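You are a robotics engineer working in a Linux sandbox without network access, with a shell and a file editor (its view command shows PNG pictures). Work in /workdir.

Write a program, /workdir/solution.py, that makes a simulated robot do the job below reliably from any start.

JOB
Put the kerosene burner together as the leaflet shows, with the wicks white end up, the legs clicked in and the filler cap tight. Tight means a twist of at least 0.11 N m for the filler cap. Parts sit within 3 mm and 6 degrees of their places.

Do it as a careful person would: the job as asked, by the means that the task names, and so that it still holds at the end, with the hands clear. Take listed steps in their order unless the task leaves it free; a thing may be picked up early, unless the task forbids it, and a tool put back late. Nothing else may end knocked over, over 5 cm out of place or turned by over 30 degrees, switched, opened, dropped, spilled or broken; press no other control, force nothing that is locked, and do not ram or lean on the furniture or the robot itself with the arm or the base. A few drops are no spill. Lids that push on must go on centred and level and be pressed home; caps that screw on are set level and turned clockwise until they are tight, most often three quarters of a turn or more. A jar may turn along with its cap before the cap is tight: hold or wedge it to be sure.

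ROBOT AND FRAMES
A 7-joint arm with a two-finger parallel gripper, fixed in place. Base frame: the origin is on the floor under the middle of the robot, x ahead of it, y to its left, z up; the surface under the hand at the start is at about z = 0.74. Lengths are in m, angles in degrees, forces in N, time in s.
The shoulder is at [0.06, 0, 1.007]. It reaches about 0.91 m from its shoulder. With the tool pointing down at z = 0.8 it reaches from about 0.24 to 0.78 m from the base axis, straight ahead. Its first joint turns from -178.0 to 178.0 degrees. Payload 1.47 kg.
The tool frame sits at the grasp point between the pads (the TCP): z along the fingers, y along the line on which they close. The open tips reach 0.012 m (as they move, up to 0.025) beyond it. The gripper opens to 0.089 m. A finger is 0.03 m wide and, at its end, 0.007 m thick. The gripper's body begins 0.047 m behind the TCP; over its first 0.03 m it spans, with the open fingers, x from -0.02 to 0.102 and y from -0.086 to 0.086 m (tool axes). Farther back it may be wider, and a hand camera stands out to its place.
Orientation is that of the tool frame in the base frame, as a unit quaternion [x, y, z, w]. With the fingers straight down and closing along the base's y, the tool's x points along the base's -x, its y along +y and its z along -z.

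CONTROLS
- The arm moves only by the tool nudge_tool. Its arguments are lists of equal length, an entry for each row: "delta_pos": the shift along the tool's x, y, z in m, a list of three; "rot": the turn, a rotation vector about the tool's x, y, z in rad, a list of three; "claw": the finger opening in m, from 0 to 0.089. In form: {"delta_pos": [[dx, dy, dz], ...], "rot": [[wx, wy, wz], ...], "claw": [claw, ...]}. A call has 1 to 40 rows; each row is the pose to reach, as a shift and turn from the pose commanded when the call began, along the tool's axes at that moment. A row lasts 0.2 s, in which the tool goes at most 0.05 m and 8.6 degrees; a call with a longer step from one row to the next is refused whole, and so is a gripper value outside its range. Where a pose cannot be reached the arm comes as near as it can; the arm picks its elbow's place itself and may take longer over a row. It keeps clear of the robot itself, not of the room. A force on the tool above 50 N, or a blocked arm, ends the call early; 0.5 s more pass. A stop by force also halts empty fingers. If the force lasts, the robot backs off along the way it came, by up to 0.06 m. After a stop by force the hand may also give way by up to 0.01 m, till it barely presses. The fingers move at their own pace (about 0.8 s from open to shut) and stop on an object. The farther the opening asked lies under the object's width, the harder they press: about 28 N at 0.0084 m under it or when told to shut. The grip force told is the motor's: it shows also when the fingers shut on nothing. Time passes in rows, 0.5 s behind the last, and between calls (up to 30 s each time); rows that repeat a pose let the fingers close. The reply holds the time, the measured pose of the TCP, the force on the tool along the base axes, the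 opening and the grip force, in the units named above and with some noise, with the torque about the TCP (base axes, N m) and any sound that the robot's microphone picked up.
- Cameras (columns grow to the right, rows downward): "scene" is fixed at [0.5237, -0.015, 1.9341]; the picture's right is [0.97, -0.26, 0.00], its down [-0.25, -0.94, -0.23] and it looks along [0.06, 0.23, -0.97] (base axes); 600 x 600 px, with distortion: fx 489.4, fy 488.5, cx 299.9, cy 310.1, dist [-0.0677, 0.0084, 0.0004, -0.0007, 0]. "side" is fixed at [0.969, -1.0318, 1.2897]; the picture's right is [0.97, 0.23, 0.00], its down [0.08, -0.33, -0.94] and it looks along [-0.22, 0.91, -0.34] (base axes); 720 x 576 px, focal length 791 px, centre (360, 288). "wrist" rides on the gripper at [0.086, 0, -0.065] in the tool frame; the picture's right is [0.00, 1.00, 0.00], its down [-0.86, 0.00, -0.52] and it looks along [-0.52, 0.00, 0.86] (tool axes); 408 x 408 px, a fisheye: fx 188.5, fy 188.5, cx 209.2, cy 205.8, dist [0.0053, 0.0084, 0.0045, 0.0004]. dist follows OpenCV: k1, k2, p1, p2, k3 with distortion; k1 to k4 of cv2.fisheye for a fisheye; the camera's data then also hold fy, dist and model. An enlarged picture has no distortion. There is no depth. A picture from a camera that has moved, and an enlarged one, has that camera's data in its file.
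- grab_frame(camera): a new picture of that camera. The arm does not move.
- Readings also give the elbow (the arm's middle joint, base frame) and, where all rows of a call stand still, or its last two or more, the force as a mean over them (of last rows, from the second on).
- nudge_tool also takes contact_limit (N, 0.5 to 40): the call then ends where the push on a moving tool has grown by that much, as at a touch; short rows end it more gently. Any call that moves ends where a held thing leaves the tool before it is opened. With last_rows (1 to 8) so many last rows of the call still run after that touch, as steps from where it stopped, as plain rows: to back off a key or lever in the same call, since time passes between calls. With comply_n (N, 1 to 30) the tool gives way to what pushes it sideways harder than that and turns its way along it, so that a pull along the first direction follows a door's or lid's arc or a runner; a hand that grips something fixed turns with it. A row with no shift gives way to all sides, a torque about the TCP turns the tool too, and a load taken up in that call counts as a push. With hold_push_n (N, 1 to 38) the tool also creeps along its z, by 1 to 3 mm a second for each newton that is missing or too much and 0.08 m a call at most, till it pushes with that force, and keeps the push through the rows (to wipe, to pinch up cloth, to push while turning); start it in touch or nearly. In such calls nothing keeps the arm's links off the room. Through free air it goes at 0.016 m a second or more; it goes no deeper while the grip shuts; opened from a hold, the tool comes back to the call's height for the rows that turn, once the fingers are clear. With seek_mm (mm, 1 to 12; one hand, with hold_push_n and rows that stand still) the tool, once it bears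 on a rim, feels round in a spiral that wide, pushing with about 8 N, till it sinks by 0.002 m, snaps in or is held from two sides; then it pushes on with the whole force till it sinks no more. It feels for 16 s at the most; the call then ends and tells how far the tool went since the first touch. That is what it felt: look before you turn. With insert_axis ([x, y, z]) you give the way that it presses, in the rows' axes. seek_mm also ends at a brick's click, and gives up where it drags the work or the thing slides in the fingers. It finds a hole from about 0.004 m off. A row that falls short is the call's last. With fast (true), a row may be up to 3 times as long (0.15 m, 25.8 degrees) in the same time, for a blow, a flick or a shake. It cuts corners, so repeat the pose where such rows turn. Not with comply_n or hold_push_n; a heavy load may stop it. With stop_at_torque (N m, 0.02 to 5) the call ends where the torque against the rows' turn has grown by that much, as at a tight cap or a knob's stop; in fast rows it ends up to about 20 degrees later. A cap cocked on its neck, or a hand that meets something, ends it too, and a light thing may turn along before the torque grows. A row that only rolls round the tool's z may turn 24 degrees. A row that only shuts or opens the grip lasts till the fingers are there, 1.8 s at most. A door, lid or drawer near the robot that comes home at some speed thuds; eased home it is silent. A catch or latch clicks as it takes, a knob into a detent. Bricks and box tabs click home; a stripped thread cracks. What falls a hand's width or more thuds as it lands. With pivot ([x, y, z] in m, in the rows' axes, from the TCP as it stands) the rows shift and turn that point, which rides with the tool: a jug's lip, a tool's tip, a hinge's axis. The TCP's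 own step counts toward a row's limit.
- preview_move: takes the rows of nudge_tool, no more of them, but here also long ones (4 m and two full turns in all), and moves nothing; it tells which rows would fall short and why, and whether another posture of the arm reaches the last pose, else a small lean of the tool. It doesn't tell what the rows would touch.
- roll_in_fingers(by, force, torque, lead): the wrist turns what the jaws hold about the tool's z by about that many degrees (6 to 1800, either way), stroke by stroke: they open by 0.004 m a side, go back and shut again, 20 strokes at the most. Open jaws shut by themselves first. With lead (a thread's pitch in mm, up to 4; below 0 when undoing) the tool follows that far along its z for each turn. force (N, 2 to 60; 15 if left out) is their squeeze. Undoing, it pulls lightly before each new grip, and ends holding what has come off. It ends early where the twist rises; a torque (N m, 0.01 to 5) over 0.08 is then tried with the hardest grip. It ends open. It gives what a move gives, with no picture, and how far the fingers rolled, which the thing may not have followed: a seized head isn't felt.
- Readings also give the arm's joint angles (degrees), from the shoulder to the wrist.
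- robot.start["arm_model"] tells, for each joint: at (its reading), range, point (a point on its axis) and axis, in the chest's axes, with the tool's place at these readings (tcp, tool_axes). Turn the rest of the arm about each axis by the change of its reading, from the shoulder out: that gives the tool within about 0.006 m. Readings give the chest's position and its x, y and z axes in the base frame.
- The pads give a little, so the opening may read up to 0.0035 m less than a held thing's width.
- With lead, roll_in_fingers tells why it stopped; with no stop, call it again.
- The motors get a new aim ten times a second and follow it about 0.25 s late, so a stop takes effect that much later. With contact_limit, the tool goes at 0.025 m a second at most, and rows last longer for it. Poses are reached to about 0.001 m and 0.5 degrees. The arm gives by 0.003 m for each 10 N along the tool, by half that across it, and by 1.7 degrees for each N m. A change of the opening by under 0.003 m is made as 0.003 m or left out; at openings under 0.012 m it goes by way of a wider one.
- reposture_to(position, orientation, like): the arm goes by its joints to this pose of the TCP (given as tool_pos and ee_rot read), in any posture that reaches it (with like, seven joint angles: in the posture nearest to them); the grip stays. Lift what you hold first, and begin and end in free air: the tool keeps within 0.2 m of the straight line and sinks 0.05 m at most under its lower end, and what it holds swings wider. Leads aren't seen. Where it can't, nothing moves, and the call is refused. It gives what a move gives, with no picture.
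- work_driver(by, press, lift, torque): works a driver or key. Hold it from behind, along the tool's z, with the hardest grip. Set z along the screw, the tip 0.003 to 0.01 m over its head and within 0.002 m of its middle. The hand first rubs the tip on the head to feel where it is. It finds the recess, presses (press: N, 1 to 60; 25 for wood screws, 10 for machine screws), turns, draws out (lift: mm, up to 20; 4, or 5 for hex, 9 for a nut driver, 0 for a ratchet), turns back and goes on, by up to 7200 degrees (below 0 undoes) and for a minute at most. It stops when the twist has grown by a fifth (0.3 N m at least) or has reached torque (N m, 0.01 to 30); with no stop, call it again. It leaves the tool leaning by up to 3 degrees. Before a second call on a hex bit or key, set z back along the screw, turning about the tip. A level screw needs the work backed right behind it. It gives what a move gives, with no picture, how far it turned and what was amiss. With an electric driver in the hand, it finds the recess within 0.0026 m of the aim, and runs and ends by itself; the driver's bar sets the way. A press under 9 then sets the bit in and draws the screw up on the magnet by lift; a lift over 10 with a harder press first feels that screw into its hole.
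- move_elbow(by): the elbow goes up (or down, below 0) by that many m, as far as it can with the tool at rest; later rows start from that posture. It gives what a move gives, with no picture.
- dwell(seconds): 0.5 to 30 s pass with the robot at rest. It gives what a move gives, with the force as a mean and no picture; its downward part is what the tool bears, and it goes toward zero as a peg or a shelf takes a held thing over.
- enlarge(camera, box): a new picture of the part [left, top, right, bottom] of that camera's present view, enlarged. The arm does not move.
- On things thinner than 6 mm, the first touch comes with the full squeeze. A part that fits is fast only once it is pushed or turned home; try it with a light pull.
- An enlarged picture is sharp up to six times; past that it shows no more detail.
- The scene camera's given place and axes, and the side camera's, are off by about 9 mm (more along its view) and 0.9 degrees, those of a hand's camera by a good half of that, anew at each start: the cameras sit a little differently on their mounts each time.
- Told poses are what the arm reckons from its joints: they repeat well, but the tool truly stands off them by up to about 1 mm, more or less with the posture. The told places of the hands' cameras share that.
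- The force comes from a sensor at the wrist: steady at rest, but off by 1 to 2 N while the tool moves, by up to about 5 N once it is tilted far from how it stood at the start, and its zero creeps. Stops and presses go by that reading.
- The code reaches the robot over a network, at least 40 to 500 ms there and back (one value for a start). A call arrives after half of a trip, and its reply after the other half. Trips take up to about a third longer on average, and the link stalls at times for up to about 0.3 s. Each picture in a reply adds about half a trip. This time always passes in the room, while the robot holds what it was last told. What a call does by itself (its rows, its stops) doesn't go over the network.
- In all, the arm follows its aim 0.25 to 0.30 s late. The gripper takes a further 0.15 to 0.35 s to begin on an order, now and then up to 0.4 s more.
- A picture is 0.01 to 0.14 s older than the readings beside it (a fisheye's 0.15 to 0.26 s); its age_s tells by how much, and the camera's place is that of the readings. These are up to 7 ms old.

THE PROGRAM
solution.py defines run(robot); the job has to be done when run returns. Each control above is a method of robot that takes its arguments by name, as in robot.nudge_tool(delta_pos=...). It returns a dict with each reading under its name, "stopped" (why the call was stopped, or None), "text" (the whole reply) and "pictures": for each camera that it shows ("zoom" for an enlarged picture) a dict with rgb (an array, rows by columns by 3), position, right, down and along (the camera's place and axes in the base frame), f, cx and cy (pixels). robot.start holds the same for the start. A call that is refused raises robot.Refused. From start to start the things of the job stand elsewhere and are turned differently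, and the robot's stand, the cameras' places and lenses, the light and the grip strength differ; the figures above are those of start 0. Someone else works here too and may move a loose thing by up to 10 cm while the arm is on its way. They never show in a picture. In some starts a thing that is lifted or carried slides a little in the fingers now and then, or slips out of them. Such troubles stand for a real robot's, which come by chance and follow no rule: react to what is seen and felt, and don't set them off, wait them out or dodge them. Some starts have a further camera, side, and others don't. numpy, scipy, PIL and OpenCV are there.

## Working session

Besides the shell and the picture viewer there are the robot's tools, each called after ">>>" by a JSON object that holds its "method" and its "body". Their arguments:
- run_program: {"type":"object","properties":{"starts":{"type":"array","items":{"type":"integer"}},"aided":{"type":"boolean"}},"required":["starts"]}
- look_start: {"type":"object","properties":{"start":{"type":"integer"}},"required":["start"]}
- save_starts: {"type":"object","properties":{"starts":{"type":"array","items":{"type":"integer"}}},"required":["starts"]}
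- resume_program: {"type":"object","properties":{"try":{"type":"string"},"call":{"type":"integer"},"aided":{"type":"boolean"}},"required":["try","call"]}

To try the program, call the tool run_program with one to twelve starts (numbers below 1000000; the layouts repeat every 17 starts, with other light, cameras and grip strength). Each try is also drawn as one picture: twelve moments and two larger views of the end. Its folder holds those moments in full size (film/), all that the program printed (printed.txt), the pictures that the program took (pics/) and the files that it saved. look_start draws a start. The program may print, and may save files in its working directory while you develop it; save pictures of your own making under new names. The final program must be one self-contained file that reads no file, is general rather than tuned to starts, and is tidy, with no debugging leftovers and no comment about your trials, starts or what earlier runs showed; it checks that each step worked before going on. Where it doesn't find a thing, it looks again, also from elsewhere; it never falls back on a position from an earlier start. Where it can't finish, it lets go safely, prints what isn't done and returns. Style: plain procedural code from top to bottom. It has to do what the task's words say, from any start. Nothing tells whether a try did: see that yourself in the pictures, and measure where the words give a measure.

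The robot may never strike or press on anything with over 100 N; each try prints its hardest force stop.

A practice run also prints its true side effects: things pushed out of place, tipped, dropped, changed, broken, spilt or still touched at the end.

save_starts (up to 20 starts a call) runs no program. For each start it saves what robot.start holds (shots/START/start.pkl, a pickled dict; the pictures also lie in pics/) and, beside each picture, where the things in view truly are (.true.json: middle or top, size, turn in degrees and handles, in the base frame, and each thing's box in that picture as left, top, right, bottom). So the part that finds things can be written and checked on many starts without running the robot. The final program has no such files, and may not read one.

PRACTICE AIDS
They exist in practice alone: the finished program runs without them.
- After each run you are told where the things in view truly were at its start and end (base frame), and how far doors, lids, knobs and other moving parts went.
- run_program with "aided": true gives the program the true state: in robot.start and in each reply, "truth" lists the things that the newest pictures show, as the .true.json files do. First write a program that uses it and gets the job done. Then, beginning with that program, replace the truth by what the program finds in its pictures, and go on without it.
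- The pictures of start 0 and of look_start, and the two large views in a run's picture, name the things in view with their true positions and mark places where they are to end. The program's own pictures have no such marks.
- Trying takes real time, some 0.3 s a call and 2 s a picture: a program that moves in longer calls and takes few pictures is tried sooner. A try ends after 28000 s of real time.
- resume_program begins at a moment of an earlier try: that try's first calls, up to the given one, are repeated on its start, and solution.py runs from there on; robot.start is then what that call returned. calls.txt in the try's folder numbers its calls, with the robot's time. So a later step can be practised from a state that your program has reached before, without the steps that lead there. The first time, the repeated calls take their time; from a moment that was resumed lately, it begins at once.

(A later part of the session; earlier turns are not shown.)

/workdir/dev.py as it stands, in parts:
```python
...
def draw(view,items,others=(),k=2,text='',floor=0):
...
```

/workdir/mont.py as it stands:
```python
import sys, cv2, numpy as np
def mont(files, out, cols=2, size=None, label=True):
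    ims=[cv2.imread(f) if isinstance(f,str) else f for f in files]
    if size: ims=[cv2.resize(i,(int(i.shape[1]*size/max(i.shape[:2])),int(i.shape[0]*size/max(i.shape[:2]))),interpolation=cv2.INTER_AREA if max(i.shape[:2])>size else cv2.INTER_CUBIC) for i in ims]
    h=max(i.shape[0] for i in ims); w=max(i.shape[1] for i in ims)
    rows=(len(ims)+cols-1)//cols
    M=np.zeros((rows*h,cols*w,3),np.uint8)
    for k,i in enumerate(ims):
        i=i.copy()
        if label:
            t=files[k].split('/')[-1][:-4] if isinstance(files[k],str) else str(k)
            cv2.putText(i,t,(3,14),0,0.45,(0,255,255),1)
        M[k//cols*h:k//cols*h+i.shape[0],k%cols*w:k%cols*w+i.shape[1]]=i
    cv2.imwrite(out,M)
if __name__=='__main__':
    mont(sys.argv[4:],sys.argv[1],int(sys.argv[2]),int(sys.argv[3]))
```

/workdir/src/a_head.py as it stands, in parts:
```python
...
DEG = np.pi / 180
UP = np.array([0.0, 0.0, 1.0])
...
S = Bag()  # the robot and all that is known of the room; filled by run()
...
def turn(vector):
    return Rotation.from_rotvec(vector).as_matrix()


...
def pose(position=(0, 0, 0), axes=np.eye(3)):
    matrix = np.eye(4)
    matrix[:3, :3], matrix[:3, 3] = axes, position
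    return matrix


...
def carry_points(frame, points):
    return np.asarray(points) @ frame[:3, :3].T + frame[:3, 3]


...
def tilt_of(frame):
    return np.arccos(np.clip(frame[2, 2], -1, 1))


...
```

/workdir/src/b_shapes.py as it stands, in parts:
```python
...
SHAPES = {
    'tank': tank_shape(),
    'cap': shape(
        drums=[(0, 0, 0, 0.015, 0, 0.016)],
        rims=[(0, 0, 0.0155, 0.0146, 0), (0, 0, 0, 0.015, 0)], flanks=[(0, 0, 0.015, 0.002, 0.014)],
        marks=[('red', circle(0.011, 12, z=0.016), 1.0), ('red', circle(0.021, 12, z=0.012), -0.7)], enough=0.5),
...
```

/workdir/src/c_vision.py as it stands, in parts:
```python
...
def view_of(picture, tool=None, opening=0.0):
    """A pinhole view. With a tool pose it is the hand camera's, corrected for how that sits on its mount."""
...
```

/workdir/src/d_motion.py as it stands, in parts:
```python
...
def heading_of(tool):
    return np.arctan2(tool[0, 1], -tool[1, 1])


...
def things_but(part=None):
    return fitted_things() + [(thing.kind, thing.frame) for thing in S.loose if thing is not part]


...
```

>>> {"method": "run_program", "body": {"starts": [0,7,12], "aided": true}}

```text
start 0: the program ran to its end; ended at 783 s after 414 calls; force stops 0; side effects: none; picture: runs/009_start0/film.png
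truly, at the start (base frame, m): kerosene tank middle [0.631, 0.272, 0.788], turned -36.0 degrees; wick tube middle [0.396, 0.474, 0.771], turned -69.0 degrees; wick tube middle [0.412, 0.435, 0.771], turned -69.0 degrees; wick tube middle [0.427, 0.396, 0.771], turned -69.0 degrees; wick tube middle [0.435, 0.49, 0.771], turned -69.0 degrees; wick tube middle [0.451, 0.45, 0.771], turned -69.0 degrees; wick tube middle [0.466, 0.411, 0.771], turned -69.0 degrees; inner flame tube middle [0.266, 0.532, 0.775], turned -16.0 degrees; outer flame tube middle [0.57, 0.527, 0.778], turned -126.0 degrees; burner jacket middle [0.337, 0.655, 0.788], turned 169.0 degrees; flame spreader middle [0.848, -0.158, 0.752], turned 173.0 degrees; pot ring middle [0.884, 0.083, 0.756], turned -57.0 degrees; burner leg middle [0.666, 0.018, 0.813], turned -39.0 degrees; burner leg middle [0.705, -0.014, 0.813], turned -39.0 degrees; burner leg middle [0.744, -0.045, 0.813], turned -39.0 degrees; filler cap middle [0.555, 0.091, 0.748], turned -95.0 degrees
truly, at the end (base frame, m): kerosene tank middle [0.549, 0.28, 0.788], turned -37.0 degrees; wick tube middle [0.524, 0.304, 0.833], turned -91.0 degrees; wick tube middle [0.584, 0.296, 0.833], turned -62.0 degrees; wick tube middle [0.579, 0.262, 0.833], turned -168.0 degrees; wick tube middle [0.548, 0.249, 0.833], turned -129.0 degrees; wick tube middle [0.52, 0.27, 0.833], turned -69.0 degrees; wick tube middle [0.557, 0.317, 0.833], turned 178.0 degrees; inner flame tube middle [0.551, 0.283, 0.865], turned -55.0 degrees; outer flame tube middle [0.552, 0.283, 0.862], turned -81.0 degrees; burner jacket middle [0.551, 0.283, 0.866], turned 155.0 degrees; flame spreader middle [0.552, 0.283, 0.905], turned -145.0 degrees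; pot ring middle [0.551, 0.283, 0.941], turned -37.0 degrees; burner leg middle [0.61, 0.36, 0.869], turned -13.0 degrees; burner leg middle [0.589, 0.193, 0.869], turned 2.0 degrees; burner leg middle [0.455, 0.295, 0.869], turned 7.0 degrees; filler cap middle [0.519, 0.194, 0.814], turned -53.0 degrees
fitted 15 time 783.2

start 7: the program ran to its end; ended at 820 s after 419 calls; force stops 0; side effects: none; picture: runs/009_start7/film.png
truly, at the start (base frame, m): kerosene tank middle [0.415, 0.405, 0.788], turned 130.0 degrees; wick tube middle [0.201, 0.58, 0.771], turned -65.0 degrees; wick tube middle [0.219, 0.542, 0.771], turned -65.0 degrees; wick tube middle [0.236, 0.504, 0.771], turned -65.0 degrees; wick tube middle [0.239, 0.598, 0.771], turned -65.0 degrees; wick tube middle [0.257, 0.56, 0.771], turned -65.0 degrees; wick tube middle [0.274, 0.522, 0.771], turned -65.0 degrees; inner flame tube middle [0.033, 0.518, 0.775], turned -25.0 degrees; outer flame tube middle [0.345, 0.64, 0.778], turned -33.0 degrees; burner jacket middle [0.087, 0.666, 0.788], turned 8.0 degrees; flame spreader middle [0.645, 0.037, 0.752], turned 64.0 degrees; pot ring middle [0.713, 0.237, 0.756], turned -41.0 degrees; burner leg middle [0.485, 0.192, 0.813], turned -47.0 degrees; burner leg middle [0.519, 0.156, 0.813], turned -47.0 degrees; burner leg middle [0.553, 0.119, 0.813], turned -47.0 degrees; filler cap middle [0.563, -0.009, 0.748], turned 32.0 degrees
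truly, at the end (base frame, m): kerosene tank middle [0.417, 0.406, 0.788], turned 129.0 degrees; wick tube middle [0.448, 0.409, 0.833], turned -79.0 degrees; wick tube middle [0.402, 0.371, 0.833], turned -19.0 degrees; wick tube middle [0.392, 0.43, 0.833], turned -72.0 degrees; wick tube middle [0.427, 0.435, 0.833], turned -160.0 degrees; wick tube middle [0.436, 0.376, 0.833], turned -115.0 degrees; wick tube middle [0.381, 0.398, 0.833], turned -85.0 degrees; inner flame tube middle [0.414, 0.403, 0.865], turned -71.0 degrees; outer flame tube middle [0.415, 0.403, 0.862], turned -35.0 degrees; burner jacket middle [0.414, 0.403, 0.866], turned -26.0 degrees; flame spreader middle [0.413, 0.403, 0.905], turned 104.0 degrees; pot ring middle [0.415, 0.403, 0.941], turned 9.0 degrees; burner leg middle [0.399, 0.499, 0.869], turned 5.0 degrees; burner leg middle [0.505, 0.368, 0.869], turned -13.0 degrees; burner leg middle [0.339, 0.342, 0.869], turned 0.0 degrees; filler cap middle [0.468, 0.482, 0.814], turned 88.0 degrees
fitted 15 time 819.4

start 12: the program ran to its end; ended at 823 s after 423 calls; force stops 0; side effects: ks leg2 is still touched; picture: runs/009_start12/film.png
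truly, at the start (base frame, m): kerosene tank middle [0.647, 0.131, 0.788], turned -35.0 degrees; wick tube middle [0.316, 0.267, 0.771], turned -43.0 degrees; wick tube middle [0.347, 0.238, 0.771], turned -43.0 degrees; wick tube middle [0.377, 0.21, 0.771], turned -43.0 degrees; wick tube middle [0.345, 0.298, 0.771], turned -43.0 degrees; wick tube middle [0.375, 0.269, 0.771], turned -43.0 degrees; wick tube middle [0.406, 0.24, 0.771], turned -43.0 degrees; inner flame tube middle [0.357, 0.399, 0.775], turned 89.0 degrees; outer flame tube middle [0.526, 0.334, 0.778], turned 177.0 degrees; burner jacket middle [0.426, 0.52, 0.788], turned 117.0 degrees; flame spreader middle [0.848, -0.278, 0.752], turned 68.0 degrees; pot ring middle [0.881, -0.066, 0.756], turned -133.0 degrees; burner leg middle [0.673, -0.141, 0.813], turned -52.0 degrees; burner leg middle [0.704, -0.18, 0.813], turned -52.0 degrees; burner leg middle [0.735, -0.219, 0.813], turned -52.0 degrees; filler cap middle [0.567, -0.05, 0.748], turned 69.0 degrees
truly, at the end (base frame, m): kerosene tank middle [0.648, 0.132, 0.788], turned -35.0 degrees; wick tube middle [0.679, 0.115, 0.833], turned -101.0 degrees; wick tube middle [0.681, 0.149, 0.833], turned 20.0 degrees; wick tube middle [0.654, 0.169, 0.833], turned -93.0 degrees; wick tube middle [0.622, 0.155, 0.833], turned -109.0 degrees; wick tube middle [0.619, 0.121, 0.833], turned -16.0 degrees; wick tube middle [0.648, 0.101, 0.833], turned -85.0 degrees; inner flame tube middle [0.65, 0.134, 0.865], turned 44.0 degrees; outer flame tube middle [0.65, 0.136, 0.862], turned 156.0 degrees; burner jacket middle [0.65, 0.135, 0.866], turned 68.0 degrees; flame spreader middle [0.65, 0.134, 0.905], turned 72.0 degrees; pot ring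 middle [0.881, -0.066, 0.756], turned -133.0 degrees; burner leg middle [0.705, 0.214, 0.869], turned -28.0 degrees; burner leg middle [0.691, 0.047, 0.869], turned -50.0 degrees; burner leg middle [0.157, -0.293, 1.048], turned -117.0 degrees; filler cap middle [0.62, 0.044, 0.814], turned 137.0 degrees
Not done: the burner leg does not go on to its place
fitted 13 time 822.5
```

```bash
cd /workdir && cut -c1-170 runs/009_start0/log.txt | grep -v '  find' | head -150
```

```text
[4] survey [('spreader', [0.853, -0.157]), ('cap', [0.559, 0.087]), ('ring', [0.885, 0.083]), ('jacket', [0.338, 0.641]), ('outer', [0.571, 0.518]), ('inner', [0.269, 0.5
[11] #0 cal 0.88
[14] #1 cal 0.92
[20] #2 cal 0.92
[26] #3 cal 0.86
[32] #4 cal 0.49
[39] #5 cal 0.41
[44] #6 cal 0.64
[44] mount [3.4 4.  2. ] [0.633 0.274 0.74 ] [0.85 0.91 0.83 0.86 0.13 0.14 0.11]
[53] #7 wide cap
[56] #8 near cap 0.80 [ 0.335 -0.135  0.016]
[61] gripped cap 0.03 27.80 lean 0
[69] #9 high cap tank 0.36 [-78.6   4.6] -2.6 load 0.74/0.83 [-0.8 -0.2  0.7] [ 0.  -3.1 -0. ]
[72] #10 low cap tank 0.95 [-2.7 -0.8] 1.6 load 0.56/0.77 [-0.2 -0.4 -1.4] [-0.1  4.4 -0. ]
[75] stopped stopped in row 7: the force on the tool changed by as much as was aske
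[75] insert cap True short -0.8 [-0.4, 0.0, 0.4] 0.03
[94] stroke 0 False 90 0.02 [-2.0, 2.1, -0.1] [-0.03, 0.0, 0.03] []
[106] stroke 1 False 90 0.02 [-3.0, 0.8, 0.3] [0.07, 0.16, 0.03] []
[117] stroke 2 False 90 0.03 [-1.8, 2.4, -0.1] [-0.04, 0.0, 0.03] []
[128] stroke 3 False 90 0.02 [-2.9, 0.1, 3.2] [-0.08, -0.02, 0.03] []
[140] stroke 4 False 90 0.03 [-3.1, 0.3, 1.0] [-0.03, 0.05, 0.03] []
[152] stroke 5 False 90 0.01 [-2.7, 0.8, 0.8] [-0.19, 0.01, 0.02] []
[163] stroke 6 False 90 0.03 [-3.0, 0.5, 0.3] [-0.05, 0.01, 0.03] []
[175] stopped stopped in row 23: the torque grew by the amount asked; the commanded 
[175] stroke 7 True 85 -0.17 [-1.0, 0.9, 0.2] [-0.08, -0.03, -0.16] []
[176]    twist -0.19 [-0.05, -0.02, -0.18] 84.5 []
[178]    twist 0.13 [-0.05, 0.02, 0.14] 87.1 []
[180]    twist 0.13 [-0.06, 0.03, 0.14] 89.9 []
[187] #11 seat cap 0.89 [-0.133  0.306  0.566] 0.79
[195] #12 wide wick
[199] #13 near wick 0.88 [-0.987 -0.063 -0.01 ]
[205] gripped wick 0.01 27.50 lean 0
[214] #14 high wick tank 0.88 [-1.2  0.3] -0.0 load 0.86/0.90 [-0.  -0.8 -2. ] [ 0.  -0.3  0. ]
[216] #15 low wick tank 0.94 [-0.3  0.2] 0.0 load 0.90/0.90 [-0.  -0.2  0.1] [ 0.1 -0.3  0. ]
[221] insert wick False short -1.7 [-2.1, -0.6, 5.1] 0.01
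[223] #16 low wick tank 0.95 [0.6 0.2] 0.0 load 0.91/0.85 [-0.1  0.2 -0. ] [ 0.1  0.7 -0. ]
[228] stopped stopped in row 15: the force on the tool changed by as much as was ask
[228] insert wick True short -1.6 [-1.1, 0.5, 0.5] 0.01
[233] #17 seat wick 0.85 [-0.289 -0.158  0.058] 0.14
[242] #18 wide wick
[247] #19 near wick 0.88 [-0.618  0.237 -0.023]
[253] gripped wick 0.01 27.60 lean 0
[261] #20 high wick tank 0.88 [-0.3 -0.3] 0.0 load 0.81/0.88 [-0.2  0.  -0.2] [ 0.1  0.7 -0. ]
[262] #21 low wick tank 0.93 [-0.   0.1] -0.0 load 0.78/0.80 [-0.   0.2 -0.2] [ 0.1 -0.5 -0. ]
[268] stopped stopped in row 15: the force on the tool changed by as much as was ask
[268] insert wick True short -0.3 [0.1, 0.2, 0.7] 0.01
[273] #22 seat wick 0.81 [-0.1   -0.202 -0.163] 0.23
[279] #23 wide wick
[284] #24 near wick 0.90 [-0.557  0.659 -0.03 ]
[290] gripped wick 0.01 27.40 lean 0
[300] #25 high wick tank 0.89 [-0.3 -0.2] -0.1 load 0.86/0.84 [-0.2 -1.  -1.4] [-0.3  0.1 -0. ]
[302] #26 low wick tank 0.93 [ 0. -0.] 0.1 load 0.88/0.90 [-0.1 -0.3  0.3] [-0.1 -0.2 -0. ]
[307] stopped stopped in row 15: the force on the tool changed by as much as was ask
[307] insert wick True short -1.0 [0.1, -0.1, 0.6] 0.01
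[313] #27 seat wick 0.87 [-0.135 -0.189 -0.515] 0.34
[321] #28 wide wick
[326] #29 near wick 0.92 [-0.277  0.515 -0.007]
[332] gripped wick 0.01 27.70 lean 0
[339] #30 high wick tank 0.90 [ 0.  -0.5] -0.0 load 0.53/0.51 [-0.1 -0.4  0. ] [ 0.1 -0.   0. ]
[341] #31 low wick tank 0.95 [-0.   0.1] -0.0 load 0.66/0.72 [-0.1 -0.2 -0.6] [ 0.1 -0.3  0. ]
[346] stopped stopped in row 15: the force on the tool changed by as much as was ask
[346] insert wick True short -1.0 [0.3, 0.0, 0.6] 0.01
[351] #32 seat wick 0.91 [-0.077 -0.077 -0.075] 0.18
[358] #33 wide wick
[363] #34 near wick 0.86 [-0.584  0.732 -0.028]
[369] gripped wick 0.01 28.00 lean 0
[376] #35 high wick tank 0.90 [ 0.7 -0.1] 0.0 load 0.83/0.80 [-0.4 -0.3 -0.5] [-0.   1.3  0. ]
[378] #36 low wick tank 0.96 [-0.3  0.2] -0.0 load 0.78/0.66 [0.2 0.2 0.4] [ 0.1 -0.4  0. ]
[383] stopped stopped in row 15: the force on the tool changed by as much as was ask
[383] insert wick True short 0.1 [0.1, 0.1, 0.5] 0.01
[389] #37 seat wick 0.83 [-0.159  0.008 -0.384] 0.22
[396] #38 wide wick
[402] #39 near wick 0.82 [ 0.097  0.56  -0.023]
[408] gripped wick 0.01 27.70 lean 0
[416] #40 high wick tank 0.92 [0.  0.2] 0.0 load 0.58/0.64 [-0.2 -0.6 -0.4] [-0.1  0.4  0. ]
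[417] #41 low wick tank 0.90 [0.2 0.1] -0.0 load 0.83/0.83 [-0.  -0.4 -0.4] [ 0.3 -0.6  0. ]
[422] stopped stopped in row 15: the force on the tool changed by as much as was ask
[422] insert wick True short -1.1 [0.1, 0.2, 0.6] 0.01
[428] #42 seat wick 0.89 [-0.028  0.143 -0.36 ] 0.40
[435] #43 wide inner
[438] #44 near inner 0.77 [ 0.399  0.383 -0.01 ]
[444] gripped inner 0.05 27.80 lean 0
[453] #45 high inner tank 0.91 [-0.3 -0. ] 0.0 load 0.85/0.84 [ 0.7 -0.5 -0.2] [-0.2  0.3  0. ]
[455] #46 low inner tank 0.94 [-0.4  0. ] -0.1 load 0.81/0.79 [0.3 0.1 0.2] [ 0.1 -0.2  0. ]
[459] stopped stopped in row 8: the force on the tool changed by as much as was aske
[459] insert inner True short 0.2 [-0.1, 0.2, 0.2] 0.05
[464] #47 seat inner 0.78 [ 0.605 -0.015  1.276] 0.35
[473] #48 wide outer
[483] #49 near outer 0.75 [-0.457  0.749  0.053]
[488] gripped outer 0.01 27.70 lean 0
[496] #50 high outer tank 0.88 [ 0.7 -0.1] 0.1 load 0.80/0.80 [-0.5  0.2 -0.4] [-0.   0.3  0. ]
[498] #51 low outer tank 0.86 [-0.1  0.2] 0.0 load 0.76/0.75 [-0.1  0.1 -0.2] [ 0.  -0.2  0. ]
[502] stopped stopped in row 7: the force on the tool changed by as much as was aske
[502] insert outer True short -0.6 [0.4, 0.1, 0.1] 0.01
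[508] #52 seat outer 0.85 [ 0.687 -0.308 -0.436] 0.14
[517] #53 wide spreader
[520] #54 near spreader 0.82 [ 0.  -2.3  0. ]
[525] gripped spreader 0.01 28.00 lean 30
[536] #55 high spreader tank 0.89 [-1.1  0.4] 0.0 load 0.82/0.88 [-0.4 -0.2  0.4] [-0.1  0.3  0. ]
[537] #56 low spreader tank 0.91 [ 0.3 -0.2] -0.1 load 0.80/0.88 [ 0.2 -0.2 -0.2] [-0.  -0.3  0. ]
[541] stopped stopped in row 7: the force on the tool changed by as much as was aske
[541] insert spreader True short -1.0 [0.1, 0.3, 0.6] 0.01
[546] #57 seat spreader 0.86 [ 0.413  0.298 -0.898] 0.14
[555] #58 wide jacket
[558] #59 near jacket 0.84 [-1.7  1.  -0.1]
[564] gripped jacket 0.00 26.90 lean 0
[573] #60 high jacket tank 0.90 [ 1.3 -0.7] 0.1 load 0.76/0.76 [ 0.3 -0.2 -0.4] [-0.3  0.1 -0. ]
[576] #61 low jacket tank 0.81 [-0.3  0.1] 0.0 load 0.80/0.80 [-0.  -0.1  0.3] [-0.2 -0.1  0. ]
[579] stopped stopped in row 8: the force on the tool changed by as much as was aske
[579] insert jacket True short 0.2 [-0.1, 0.0, -0.2] 0.00
[585] #62 seat jacket 0.73 [-0.046  0.211  0.024] 0.12
[591] #63 wide leg
[593] #64 near leg 0.96 [-0.008 -0.336  0.049]
[600] gripped leg 0.01 27.70 lean 5
[609] #65 high leg tank 0.79 [-1.   0.9] -0.1 load 0.81/0.78 [ 0.  -0.4  0.4] [-0.1 -0.   0. ]
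[611] #66 low leg tank 0.80 [-0.2 -0.1] 0.0 load 0.88/0.68 [-0.2 -0.4 -0.3] [-0.   0.1  0. ]
[615] stopped stopped in row 9: the force on the tool changed by as much as was aske
[615] insert leg True short 0.5 [0.4, 0.1, -0.2] 0.01
[617] stopped stopped in row 6: the force on the tool changed by as much as was aske
[617] push 10 short 0.5 [0.1, 0.1, 0.8] []
[619] stopped stopped in row 8: the force on the tool changed by as much as was aske
[619] push 16 short -0.9 [-0.7, -0.9, 0.7] ['heard: snap']
[622] stopped stopped in row 10: the force on the tool changed by as much as was ask
[622] push 22 short -0.9 [-1.5, -1.1, 1.4] []
[626] stopped stopped in row 17: the force on the tool changed by as much as was ask
[626] push 28 short -11.6 [2.5, 1.7, -5.6] []
[630] push 34 short -19.3 [-2.1, -1.5, 19.0] []
[636] #67 seat leg 0.74 [-0.51   0.261  0.372] 0.46
[643] #68 wide leg
[646] #69 near leg 0.56 [ 4.2 -0.2  0.1]
[652] gripped leg 0.01 27.70 lean 0
[660] #70 high leg tank 0.78 [2.2 3.4] -1.7 load 0.51/0.51 [-0.2 -0.1  0.5] [-0.3  0.4  0. ]
[663] #71 low leg tank 0.67 [-0.6  0.3] -0.1 load 0.53/0.56 [-0.1  0.   0.4] [0.1 0.  0. ]
[667] stopped stopped in row 10: the force on the tool changed by as much as was ask
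[667] insert leg True short 1.4 [0.8, 0.8, 0.3] 0.01
[669] stopped stopped in row 6: the force on the tool changed by as much as was aske
[669] push 10 short 1.5 [0.1, 0.6, 1.3] []
[671] stopped stopped in row 7: the force on the tool changed by as much as was aske
[671] push 16 short 0.0 [-2.3, 1.1, 1.1] ['heard: snap']
[674] stopped stopped in row 9: the force on the tool changed by as much as was aske
[674] push 22 short -0.1 [-3.2, 0.0, 1.9] []
[678] push 28 short -14.3 [-3.3, -0.3, 21.2] []
[682] push 34 short -31.7 [-13.5, -4.0, 40.2] []
[689] #72 seat leg 0.77 [ 0.485 -0.893  1.43 ] 0.06
[695] #73 wide leg
[698] #74 near leg 0.93 [0.061 0.767 0.054]
[704] gripped leg 0.01 27.80 lean 0
[714] #75 high leg tank 0.80 [ 0.7 -1.7] 0.5 load 0.81/0.79 [-0.  -0.3  1. ] [ 0.1  0.2 -0. ]
[717] #76 low leg tank 0.77 [-0.3  0.1] 0.4 load 0.57/0.57 [-0.3 -0.1 -0.4] [ 0.2  0.1 -0. ]
[720] stopped stopped in row 10: the force on the tool changed by as much as was ask
```

```bash
cd /workdir && cut -c1-170 runs/009_start12/log.txt | grep -v '  find' | tail -52
```

```text
[676] stopped stopped in row 9: the force on the tool changed by as much as was aske
[676] insert leg True short -0.8 [1.0, -1.7, 0.6] 0.01
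[678] stopped stopped in row 7: the force on the tool changed by as much as was aske
[678] push 10 short -0.8 [0.9, -1.2, 1.3] []
[681] stopped stopped in row 9: the force on the tool changed by as much as was aske
[681] push 16 short -2.2 [0.1, -3.4, 1.3] ['heard: snap']
[683] stopped stopped in row 10: the force on the tool changed by as much as was ask
[683] push 22 short -2.4 [-1.2, -3.5, 1.9] []
[688] push 28 short -10.9 [-4.8, -5.4, 24.5] []
[692] push 34 short -39.4 [0.7, -3.3, 24.3] []
[699] #72 seat leg 0.89 [-0.478  0.311 -1.172] 0.32
[707] #73 wide leg
[710] #74 near leg 0.94 [-0.354  0.634 -0.003]
[717] gripped leg 0.01 27.80 lean 5
[725] #75 high leg tank 0.81 [-0.   0.6] -0.2 load 0.66/0.67 [-0.2 -0.5 -0. ] [0.3 0.2 0. ]
[728] #76 low leg tank 0.86 [-0.1  0.4] 0.0 load 0.87/0.86 [0.1 0.2 0.2] [-0.  -0.1 -0. ]
[732] stopped stopped in row 10: the force on the tool changed by as much as was ask
[732] insert leg True short 0.7 [0.0, -0.5, 0.5] 0.01
[734] stopped stopped in row 6: the force on the tool changed by as much as was aske
[734] push 10 short 0.7 [0.1, -0.6, 1.5] []
[737] stopped stopped in row 9: the force on the tool changed by as much as was aske
[737] push 16 short -0.6 [-2.1, -1.4, 1.4] ['heard: snap']
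[739] stopped stopped in row 10: the force on the tool changed by as much as was ask
[739] push 22 short -0.6 [-3.5, -1.6, 2.0] []
[744] push 28 short -16.1 [-1.1, -1.7, 17.4] []
[748] push 34 short -32.0 [-9.3, -3.2, 35.7] []
[755] #77 seat leg 0.88 [ 0.06   0.41  -0.629] 0.47
[762] #78 wide leg
[764] #79 near leg 0.95 [-0.127 -0.006 -0.008]
[772] gripped leg 0.01 27.60 lean 10
[782] #80 high leg tank 0.82 [ 0.4 -0.4] 0.5 load 0.57/0.75 [-0.4 -0.5 -1.7] [-0.1  0.6 -0. ]
[784] #81 low leg tank 0.85 [-0.1  0.3] -0.1 load 0.71/0.79 [-0.9  0.1 -0.8] [0.  2.3 0. ]
[788] stopped stopped in row 6: the force on the tool changed by as much as was aske
[788] insert leg True short 11.4 [0.4, -0.6, 0.5] 0.01
[789] #82 low leg tank 0.84 [-0.1  0.1] -0.0 load 0.79/0.71 [-0.3 -0.1 -0.3] [ 0.  -0.1  0. ]
[793] stopped stopped in row 6: the force on the tool changed by as much as was aske
[793] insert leg True short 11.2 [0.1, -0.7, 0.6] 0.01
[794] #83 low leg tank 0.88 [ 0.1 -0.1] 0.1 load 0.69/0.78 [-0.1 -0.1  0.1] [-0.  1. -0.]
[798] stopped stopped in row 6: the force on the tool changed by as much as was aske
[798] insert leg True short 11.5 [0.1, -0.6, 0.7] 0.01
[799] #84 low leg tank 0.83 [-0.1  0.5] 0.1 load 0.82/0.80 [-0.1  0.4 -0.4] [ 0.1  0.2 -0. ]
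[802] stopped stopped in row 6: the force on the tool changed by as much as was aske
[802] insert leg True short 9.5 [0.1, -0.6, -0.4] 0.01
[804] #85 low leg tank 0.86 [ 0.3 -0.6] -0.1 load 0.60/0.79 [-0.1 -0.2 -1.3] [-0.1  1.7 -0. ]
[807] stopped stopped in row 6: the force on the tool changed by as much as was aske
[807] insert leg True short 9.7 [0.0, -0.7, 0.7] 0.01
[809] #86 low leg tank 0.87 [-0.1  0.1] 0.0 load 0.76/0.76 [-0.1 -0.1  0. ] [0.1 0.3 0. ]
[812] stopped stopped in row 6: the force on the tool changed by as much as was aske
[812] insert leg True short 9.8 [0.0, -0.6, 0.4] 0.01
[814] #87 low leg tank 0.86 [-0.  -0.1] -0.1 load 0.77/0.78 [-0.   0.2 -0. ] [ 0.1  0.4 -0. ]
[817] stopped stopped in row 6: the force on the tool changed by as much as was aske
[817] insert leg True short 9.8 [-0.2, -0.5, 0.9] 0.01
```

```bash
cd /workdir && cat > show.py <<'E'
from dev import *
import sys
def load(run):
    L=pickle.load(open(f'runs/{run}/log.pkl','rb'))
    return L
def restore(l):
    S.mount,S.table,S.hand_tint,S.tank,S.board,S.fitted,S.load=l['mount'],l['table'],l['tint'],l['tank'],l['board'],list(l['fitted']),l['load']
    S.loose=[Bag(kind=k,frame=T) for k,T in l['loose']];S.at=l['tool'];S.aim=l['aim'];S.reply={}
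    S.camera=pose((.086,0,-.065),np.array([[0,1,0],[-.856,0,-.517],[-.517,0,.856]]).T)
    return view_of(dict(l['pic'],rgb=cv2.imdecode(l['pic']['rgb'],1)),l['tool'],l['gap'])
if __name__=='__main__':
    ims=[];bare=False
    for a in sys.argv[1:]:
        if a=='raw':bare=not bare;continue
        if 'start' in a:L=load(a);continue
        l=L[int(a)];v=restore(l);ims.append(draw(v,[] if bare else l['items'],[t for t in things_but() if t[0]!='tank' or all(k!='tank' for k,_ in l['items'])] if l['tag']!='cal' and l['tag'][:4] not in('wide','near') else [],k=1.5,text=a+' '+l['tag']))
    mont(ims,'v/a.png',3 if len(ims)!=4 else 2,612 if len(ims)<7 else 500)
E
python3 show.py 009_start12 80 81 82 raw 82 85 87; grep -h -A3 'stroke [7-9]' runs/009_start{7,12}/log.txt | cut -c1-150; grep -h mount runs/009*/log.txt
```

```text
[182] stroke 7 True 81 -0.13 [0.0, -0.2, 0.3] [0.03, 0.03, -0.14] []
[184]    twist -0.14 [0.03, 0.01, -0.15] 81.4 []
[186]    twist 0.21 [0.02, 0.03, 0.2] 83.8 []
[192] #11 seat cap 0.79 [ 0.943 -0.974 -0.726] 0.51
--
[182] stroke 7 True 81 -0.15 [-0.7, 0.4, 0.1] [0.02, 0.0, -0.15] []
[183]    twist -0.18 [0.05, -0.01, -0.18] 80.5 []
[185]    twist 0.15 [0.05, 0.07, 0.15] 82.9 []
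[187]    twist 0.16 [0.0, 0.03, 0.16] 85.6 []
[44] mount [3.4 4.  2. ] [0.633 0.274 0.74 ] [0.85 0.91 0.83 0.86 0.13 0.14 0.11]
[175] stopped stopped in row 23: the torque grew by the amount asked; the commanded 
[46] mount [ 2.3  0.6 -1.8] [0.649 0.134 0.74 ] [0.84 0.93 0.87 0.8  0.83 0.56 0.82]
[182] stopped stopped in row 22: the torque grew by the amount asked; the commanded 
[44] mount [ 2.2 -4.9 -7.8] [0.413 0.401 0.74 ] [0.92 0.95 0.89 0.82 0.89 0.68 0.9 ]
[182] stopped stopped in row 22: the torque grew by the amount asked; the commanded 
```

View /workdir/v/a.png

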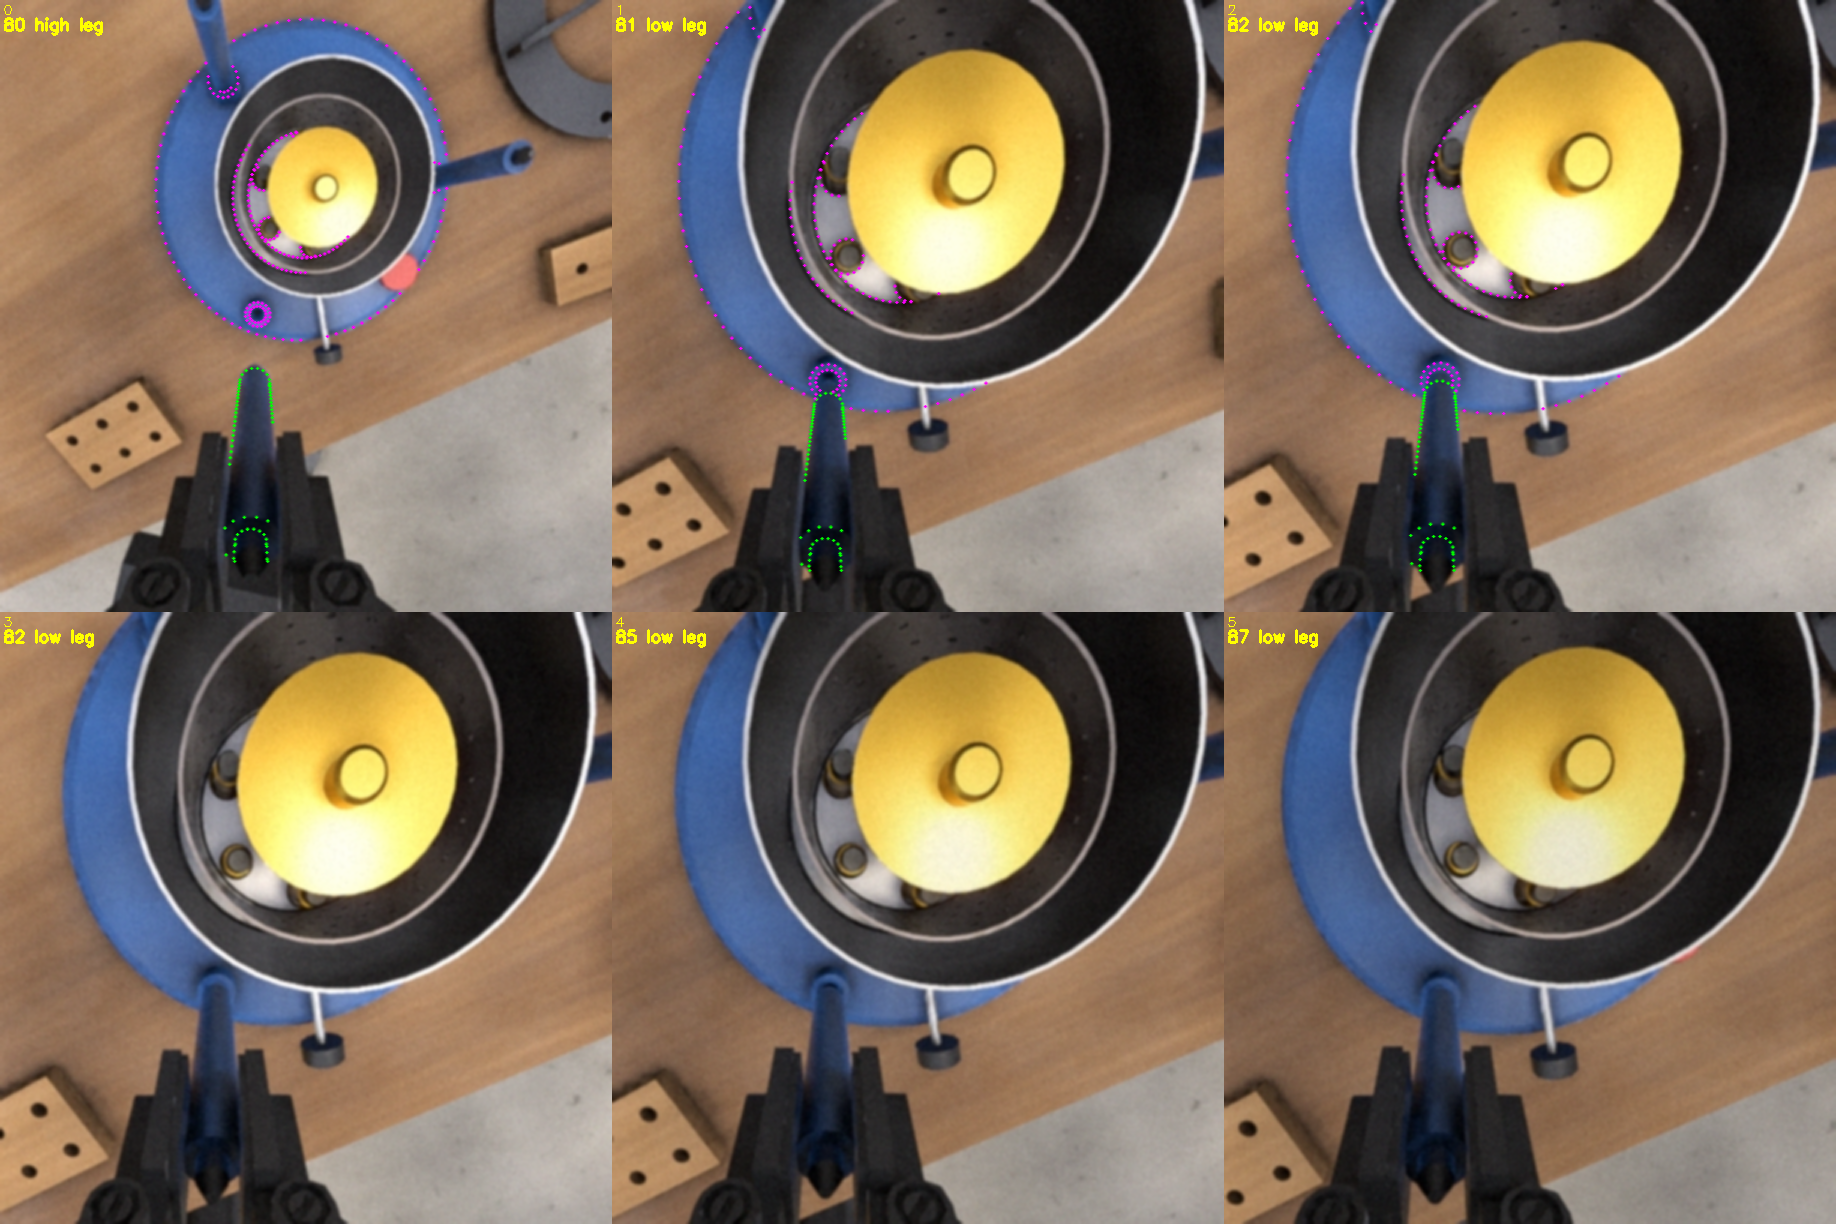

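```bash
cd /workdir && cat > t_load.py <<'E'
from show import *
NM={v:k for k,v in KIND.items()}
def true_of(l,kind,T):
    c=carry_points(T,(0,0,SHAPES[kind].height/2));o=[t for t in l['truth'] or [] if t['name']==NM[kind]]
    if not o:return None
    t=min(o,key=lambda t:np.linalg.norm(np.array(t['centre'])-c));return t,np.array(t['centre'])-c
if __name__=='__main__':
  for run in sys.argv[1:]:
    L=load(run);print(run)
    for i,l in enumerate(L):
        if l['tag'].split()[0] in('high','low'):
            k,T=l['items'][0];r=true_of(l,k,T)
            if r is None:print(i,'none');continue
            t,e=r;e=turn(-heading_of(l['tool'])*UP)@e
            if abs(e).max()>.0018 or abs(t['tilt']-tilt_of(T)/DEG)>1.2 or t['tilt']>1:print(' ',i,l['tag'],(e*1e3).round(1),'tilt',t['tilt'],round(tilt_of(T)/DEG,1))
E
python3 t_load.py 009_start0 009_start7 009_start12; grep -n 'stop\|roll' runs/009_start7/calls.txt | head -3; sed -n 60,75p runs/009_start7/calls.txt | cut -c1-150
```

```text
009_start0
  9 high cap [ 1.  -0.  -0.9] tilt 0 3.4
  10 low cap [ 1.9 -0.1  0.1] tilt 3 4.4
  30 high wick [ 1.9  0.3 -0.1] tilt 0 0.0
  35 high wick [ 1.7  0.9 -0.2] tilt 0 1.3
  70 high leg [ 4.5  0.3 -1.3] tilt 0 0.5
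  71 low leg [ 4.4  0.3 -1.4] tilt 1 0.2
009_start7
  9 high cap [-2.4  0.3 -2.2] tilt 0 1.8
  10 low cap [-2.5  1.6 -2.4] tilt 2 0.9
  14 high wick [ 5.2  0.7 11.9] tilt 0 8.4
  15 low wick [ 3.3  0.4 11.4] tilt 8 0.1
  16 low wick [ 2.9  0.8 11.6] tilt 8 0.1
  17 low wick [ 2.3  0.5 11.1] tilt 7 0.5
  18 low wick [ 2.5  0.4 11.9] tilt 6 0.7
  33 low wick [0.6 0.9 2.1] tilt 1 0.3
  42 high wick [0.6 0.2 1.8] tilt 1 0.5
  43 low wick [0.8 0.9 2.1] tilt 1 0.3
  67 high leg [1.1 2.1 0.9] tilt 0 0.4
009_start12
  9 high cap [-0.4  0.1 -0.5] tilt 0 3.1
  10 low cap [-0.6  0.4 -0.6] tilt 3 0.2
  35 low wick [0.7 0.5 0.6] tilt 2 0.9
  68 high leg [4.1 1.2 0.2] tilt 0 4.0
  69 low leg [4.2 1.  1. ] tilt 4 0.3
  70 low leg [2.3 1.7 0. ] tilt 3 1.4
  81 low leg [3.7 1.1 1.2] tilt 0 2.5
  82 low leg [2.7 0.7 2. ] tilt 2 0.4
  83 low leg [3.7 1.2 1. ] tilt 2 0.7
  84 low leg [3.3 0.4 2.2] tilt 2 0.3
  85 low leg [4.2 0.5 3.4] tilt 1 1.7
  86 low leg [3.9 1.3 3.8] tilt 2 0.4
  87 low leg [3.7 0.5 3.6] tilt 2 0.2
60 139.6 s nudge_tool
61 141.1 s nudge_tool
62 146.4 s nudge_tool
63 147.9 s nudge_tool
64 151.4 s nudge_tool
65 153.1 s nudge_tool
66 158.3 s nudge_tool
67 159.9 s nudge_tool
68 163.2 s nudge_tool
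69 164.7 s nudge_tool
70 170.0 s nudge_tool
71 171.5 s nudge_tool
72 174.8 s nudge_tool
73 176.5 s nudge_tool
74 182.3 s nudge_tool
75 183.7 s dwell
```

```bash
cd /workdir && python3 show.py 009_start7 9 14 009_start12 68 009_start0 69 68 9 raw 009_start7 9 14 009_start12 68
```

```text
(no output)
```

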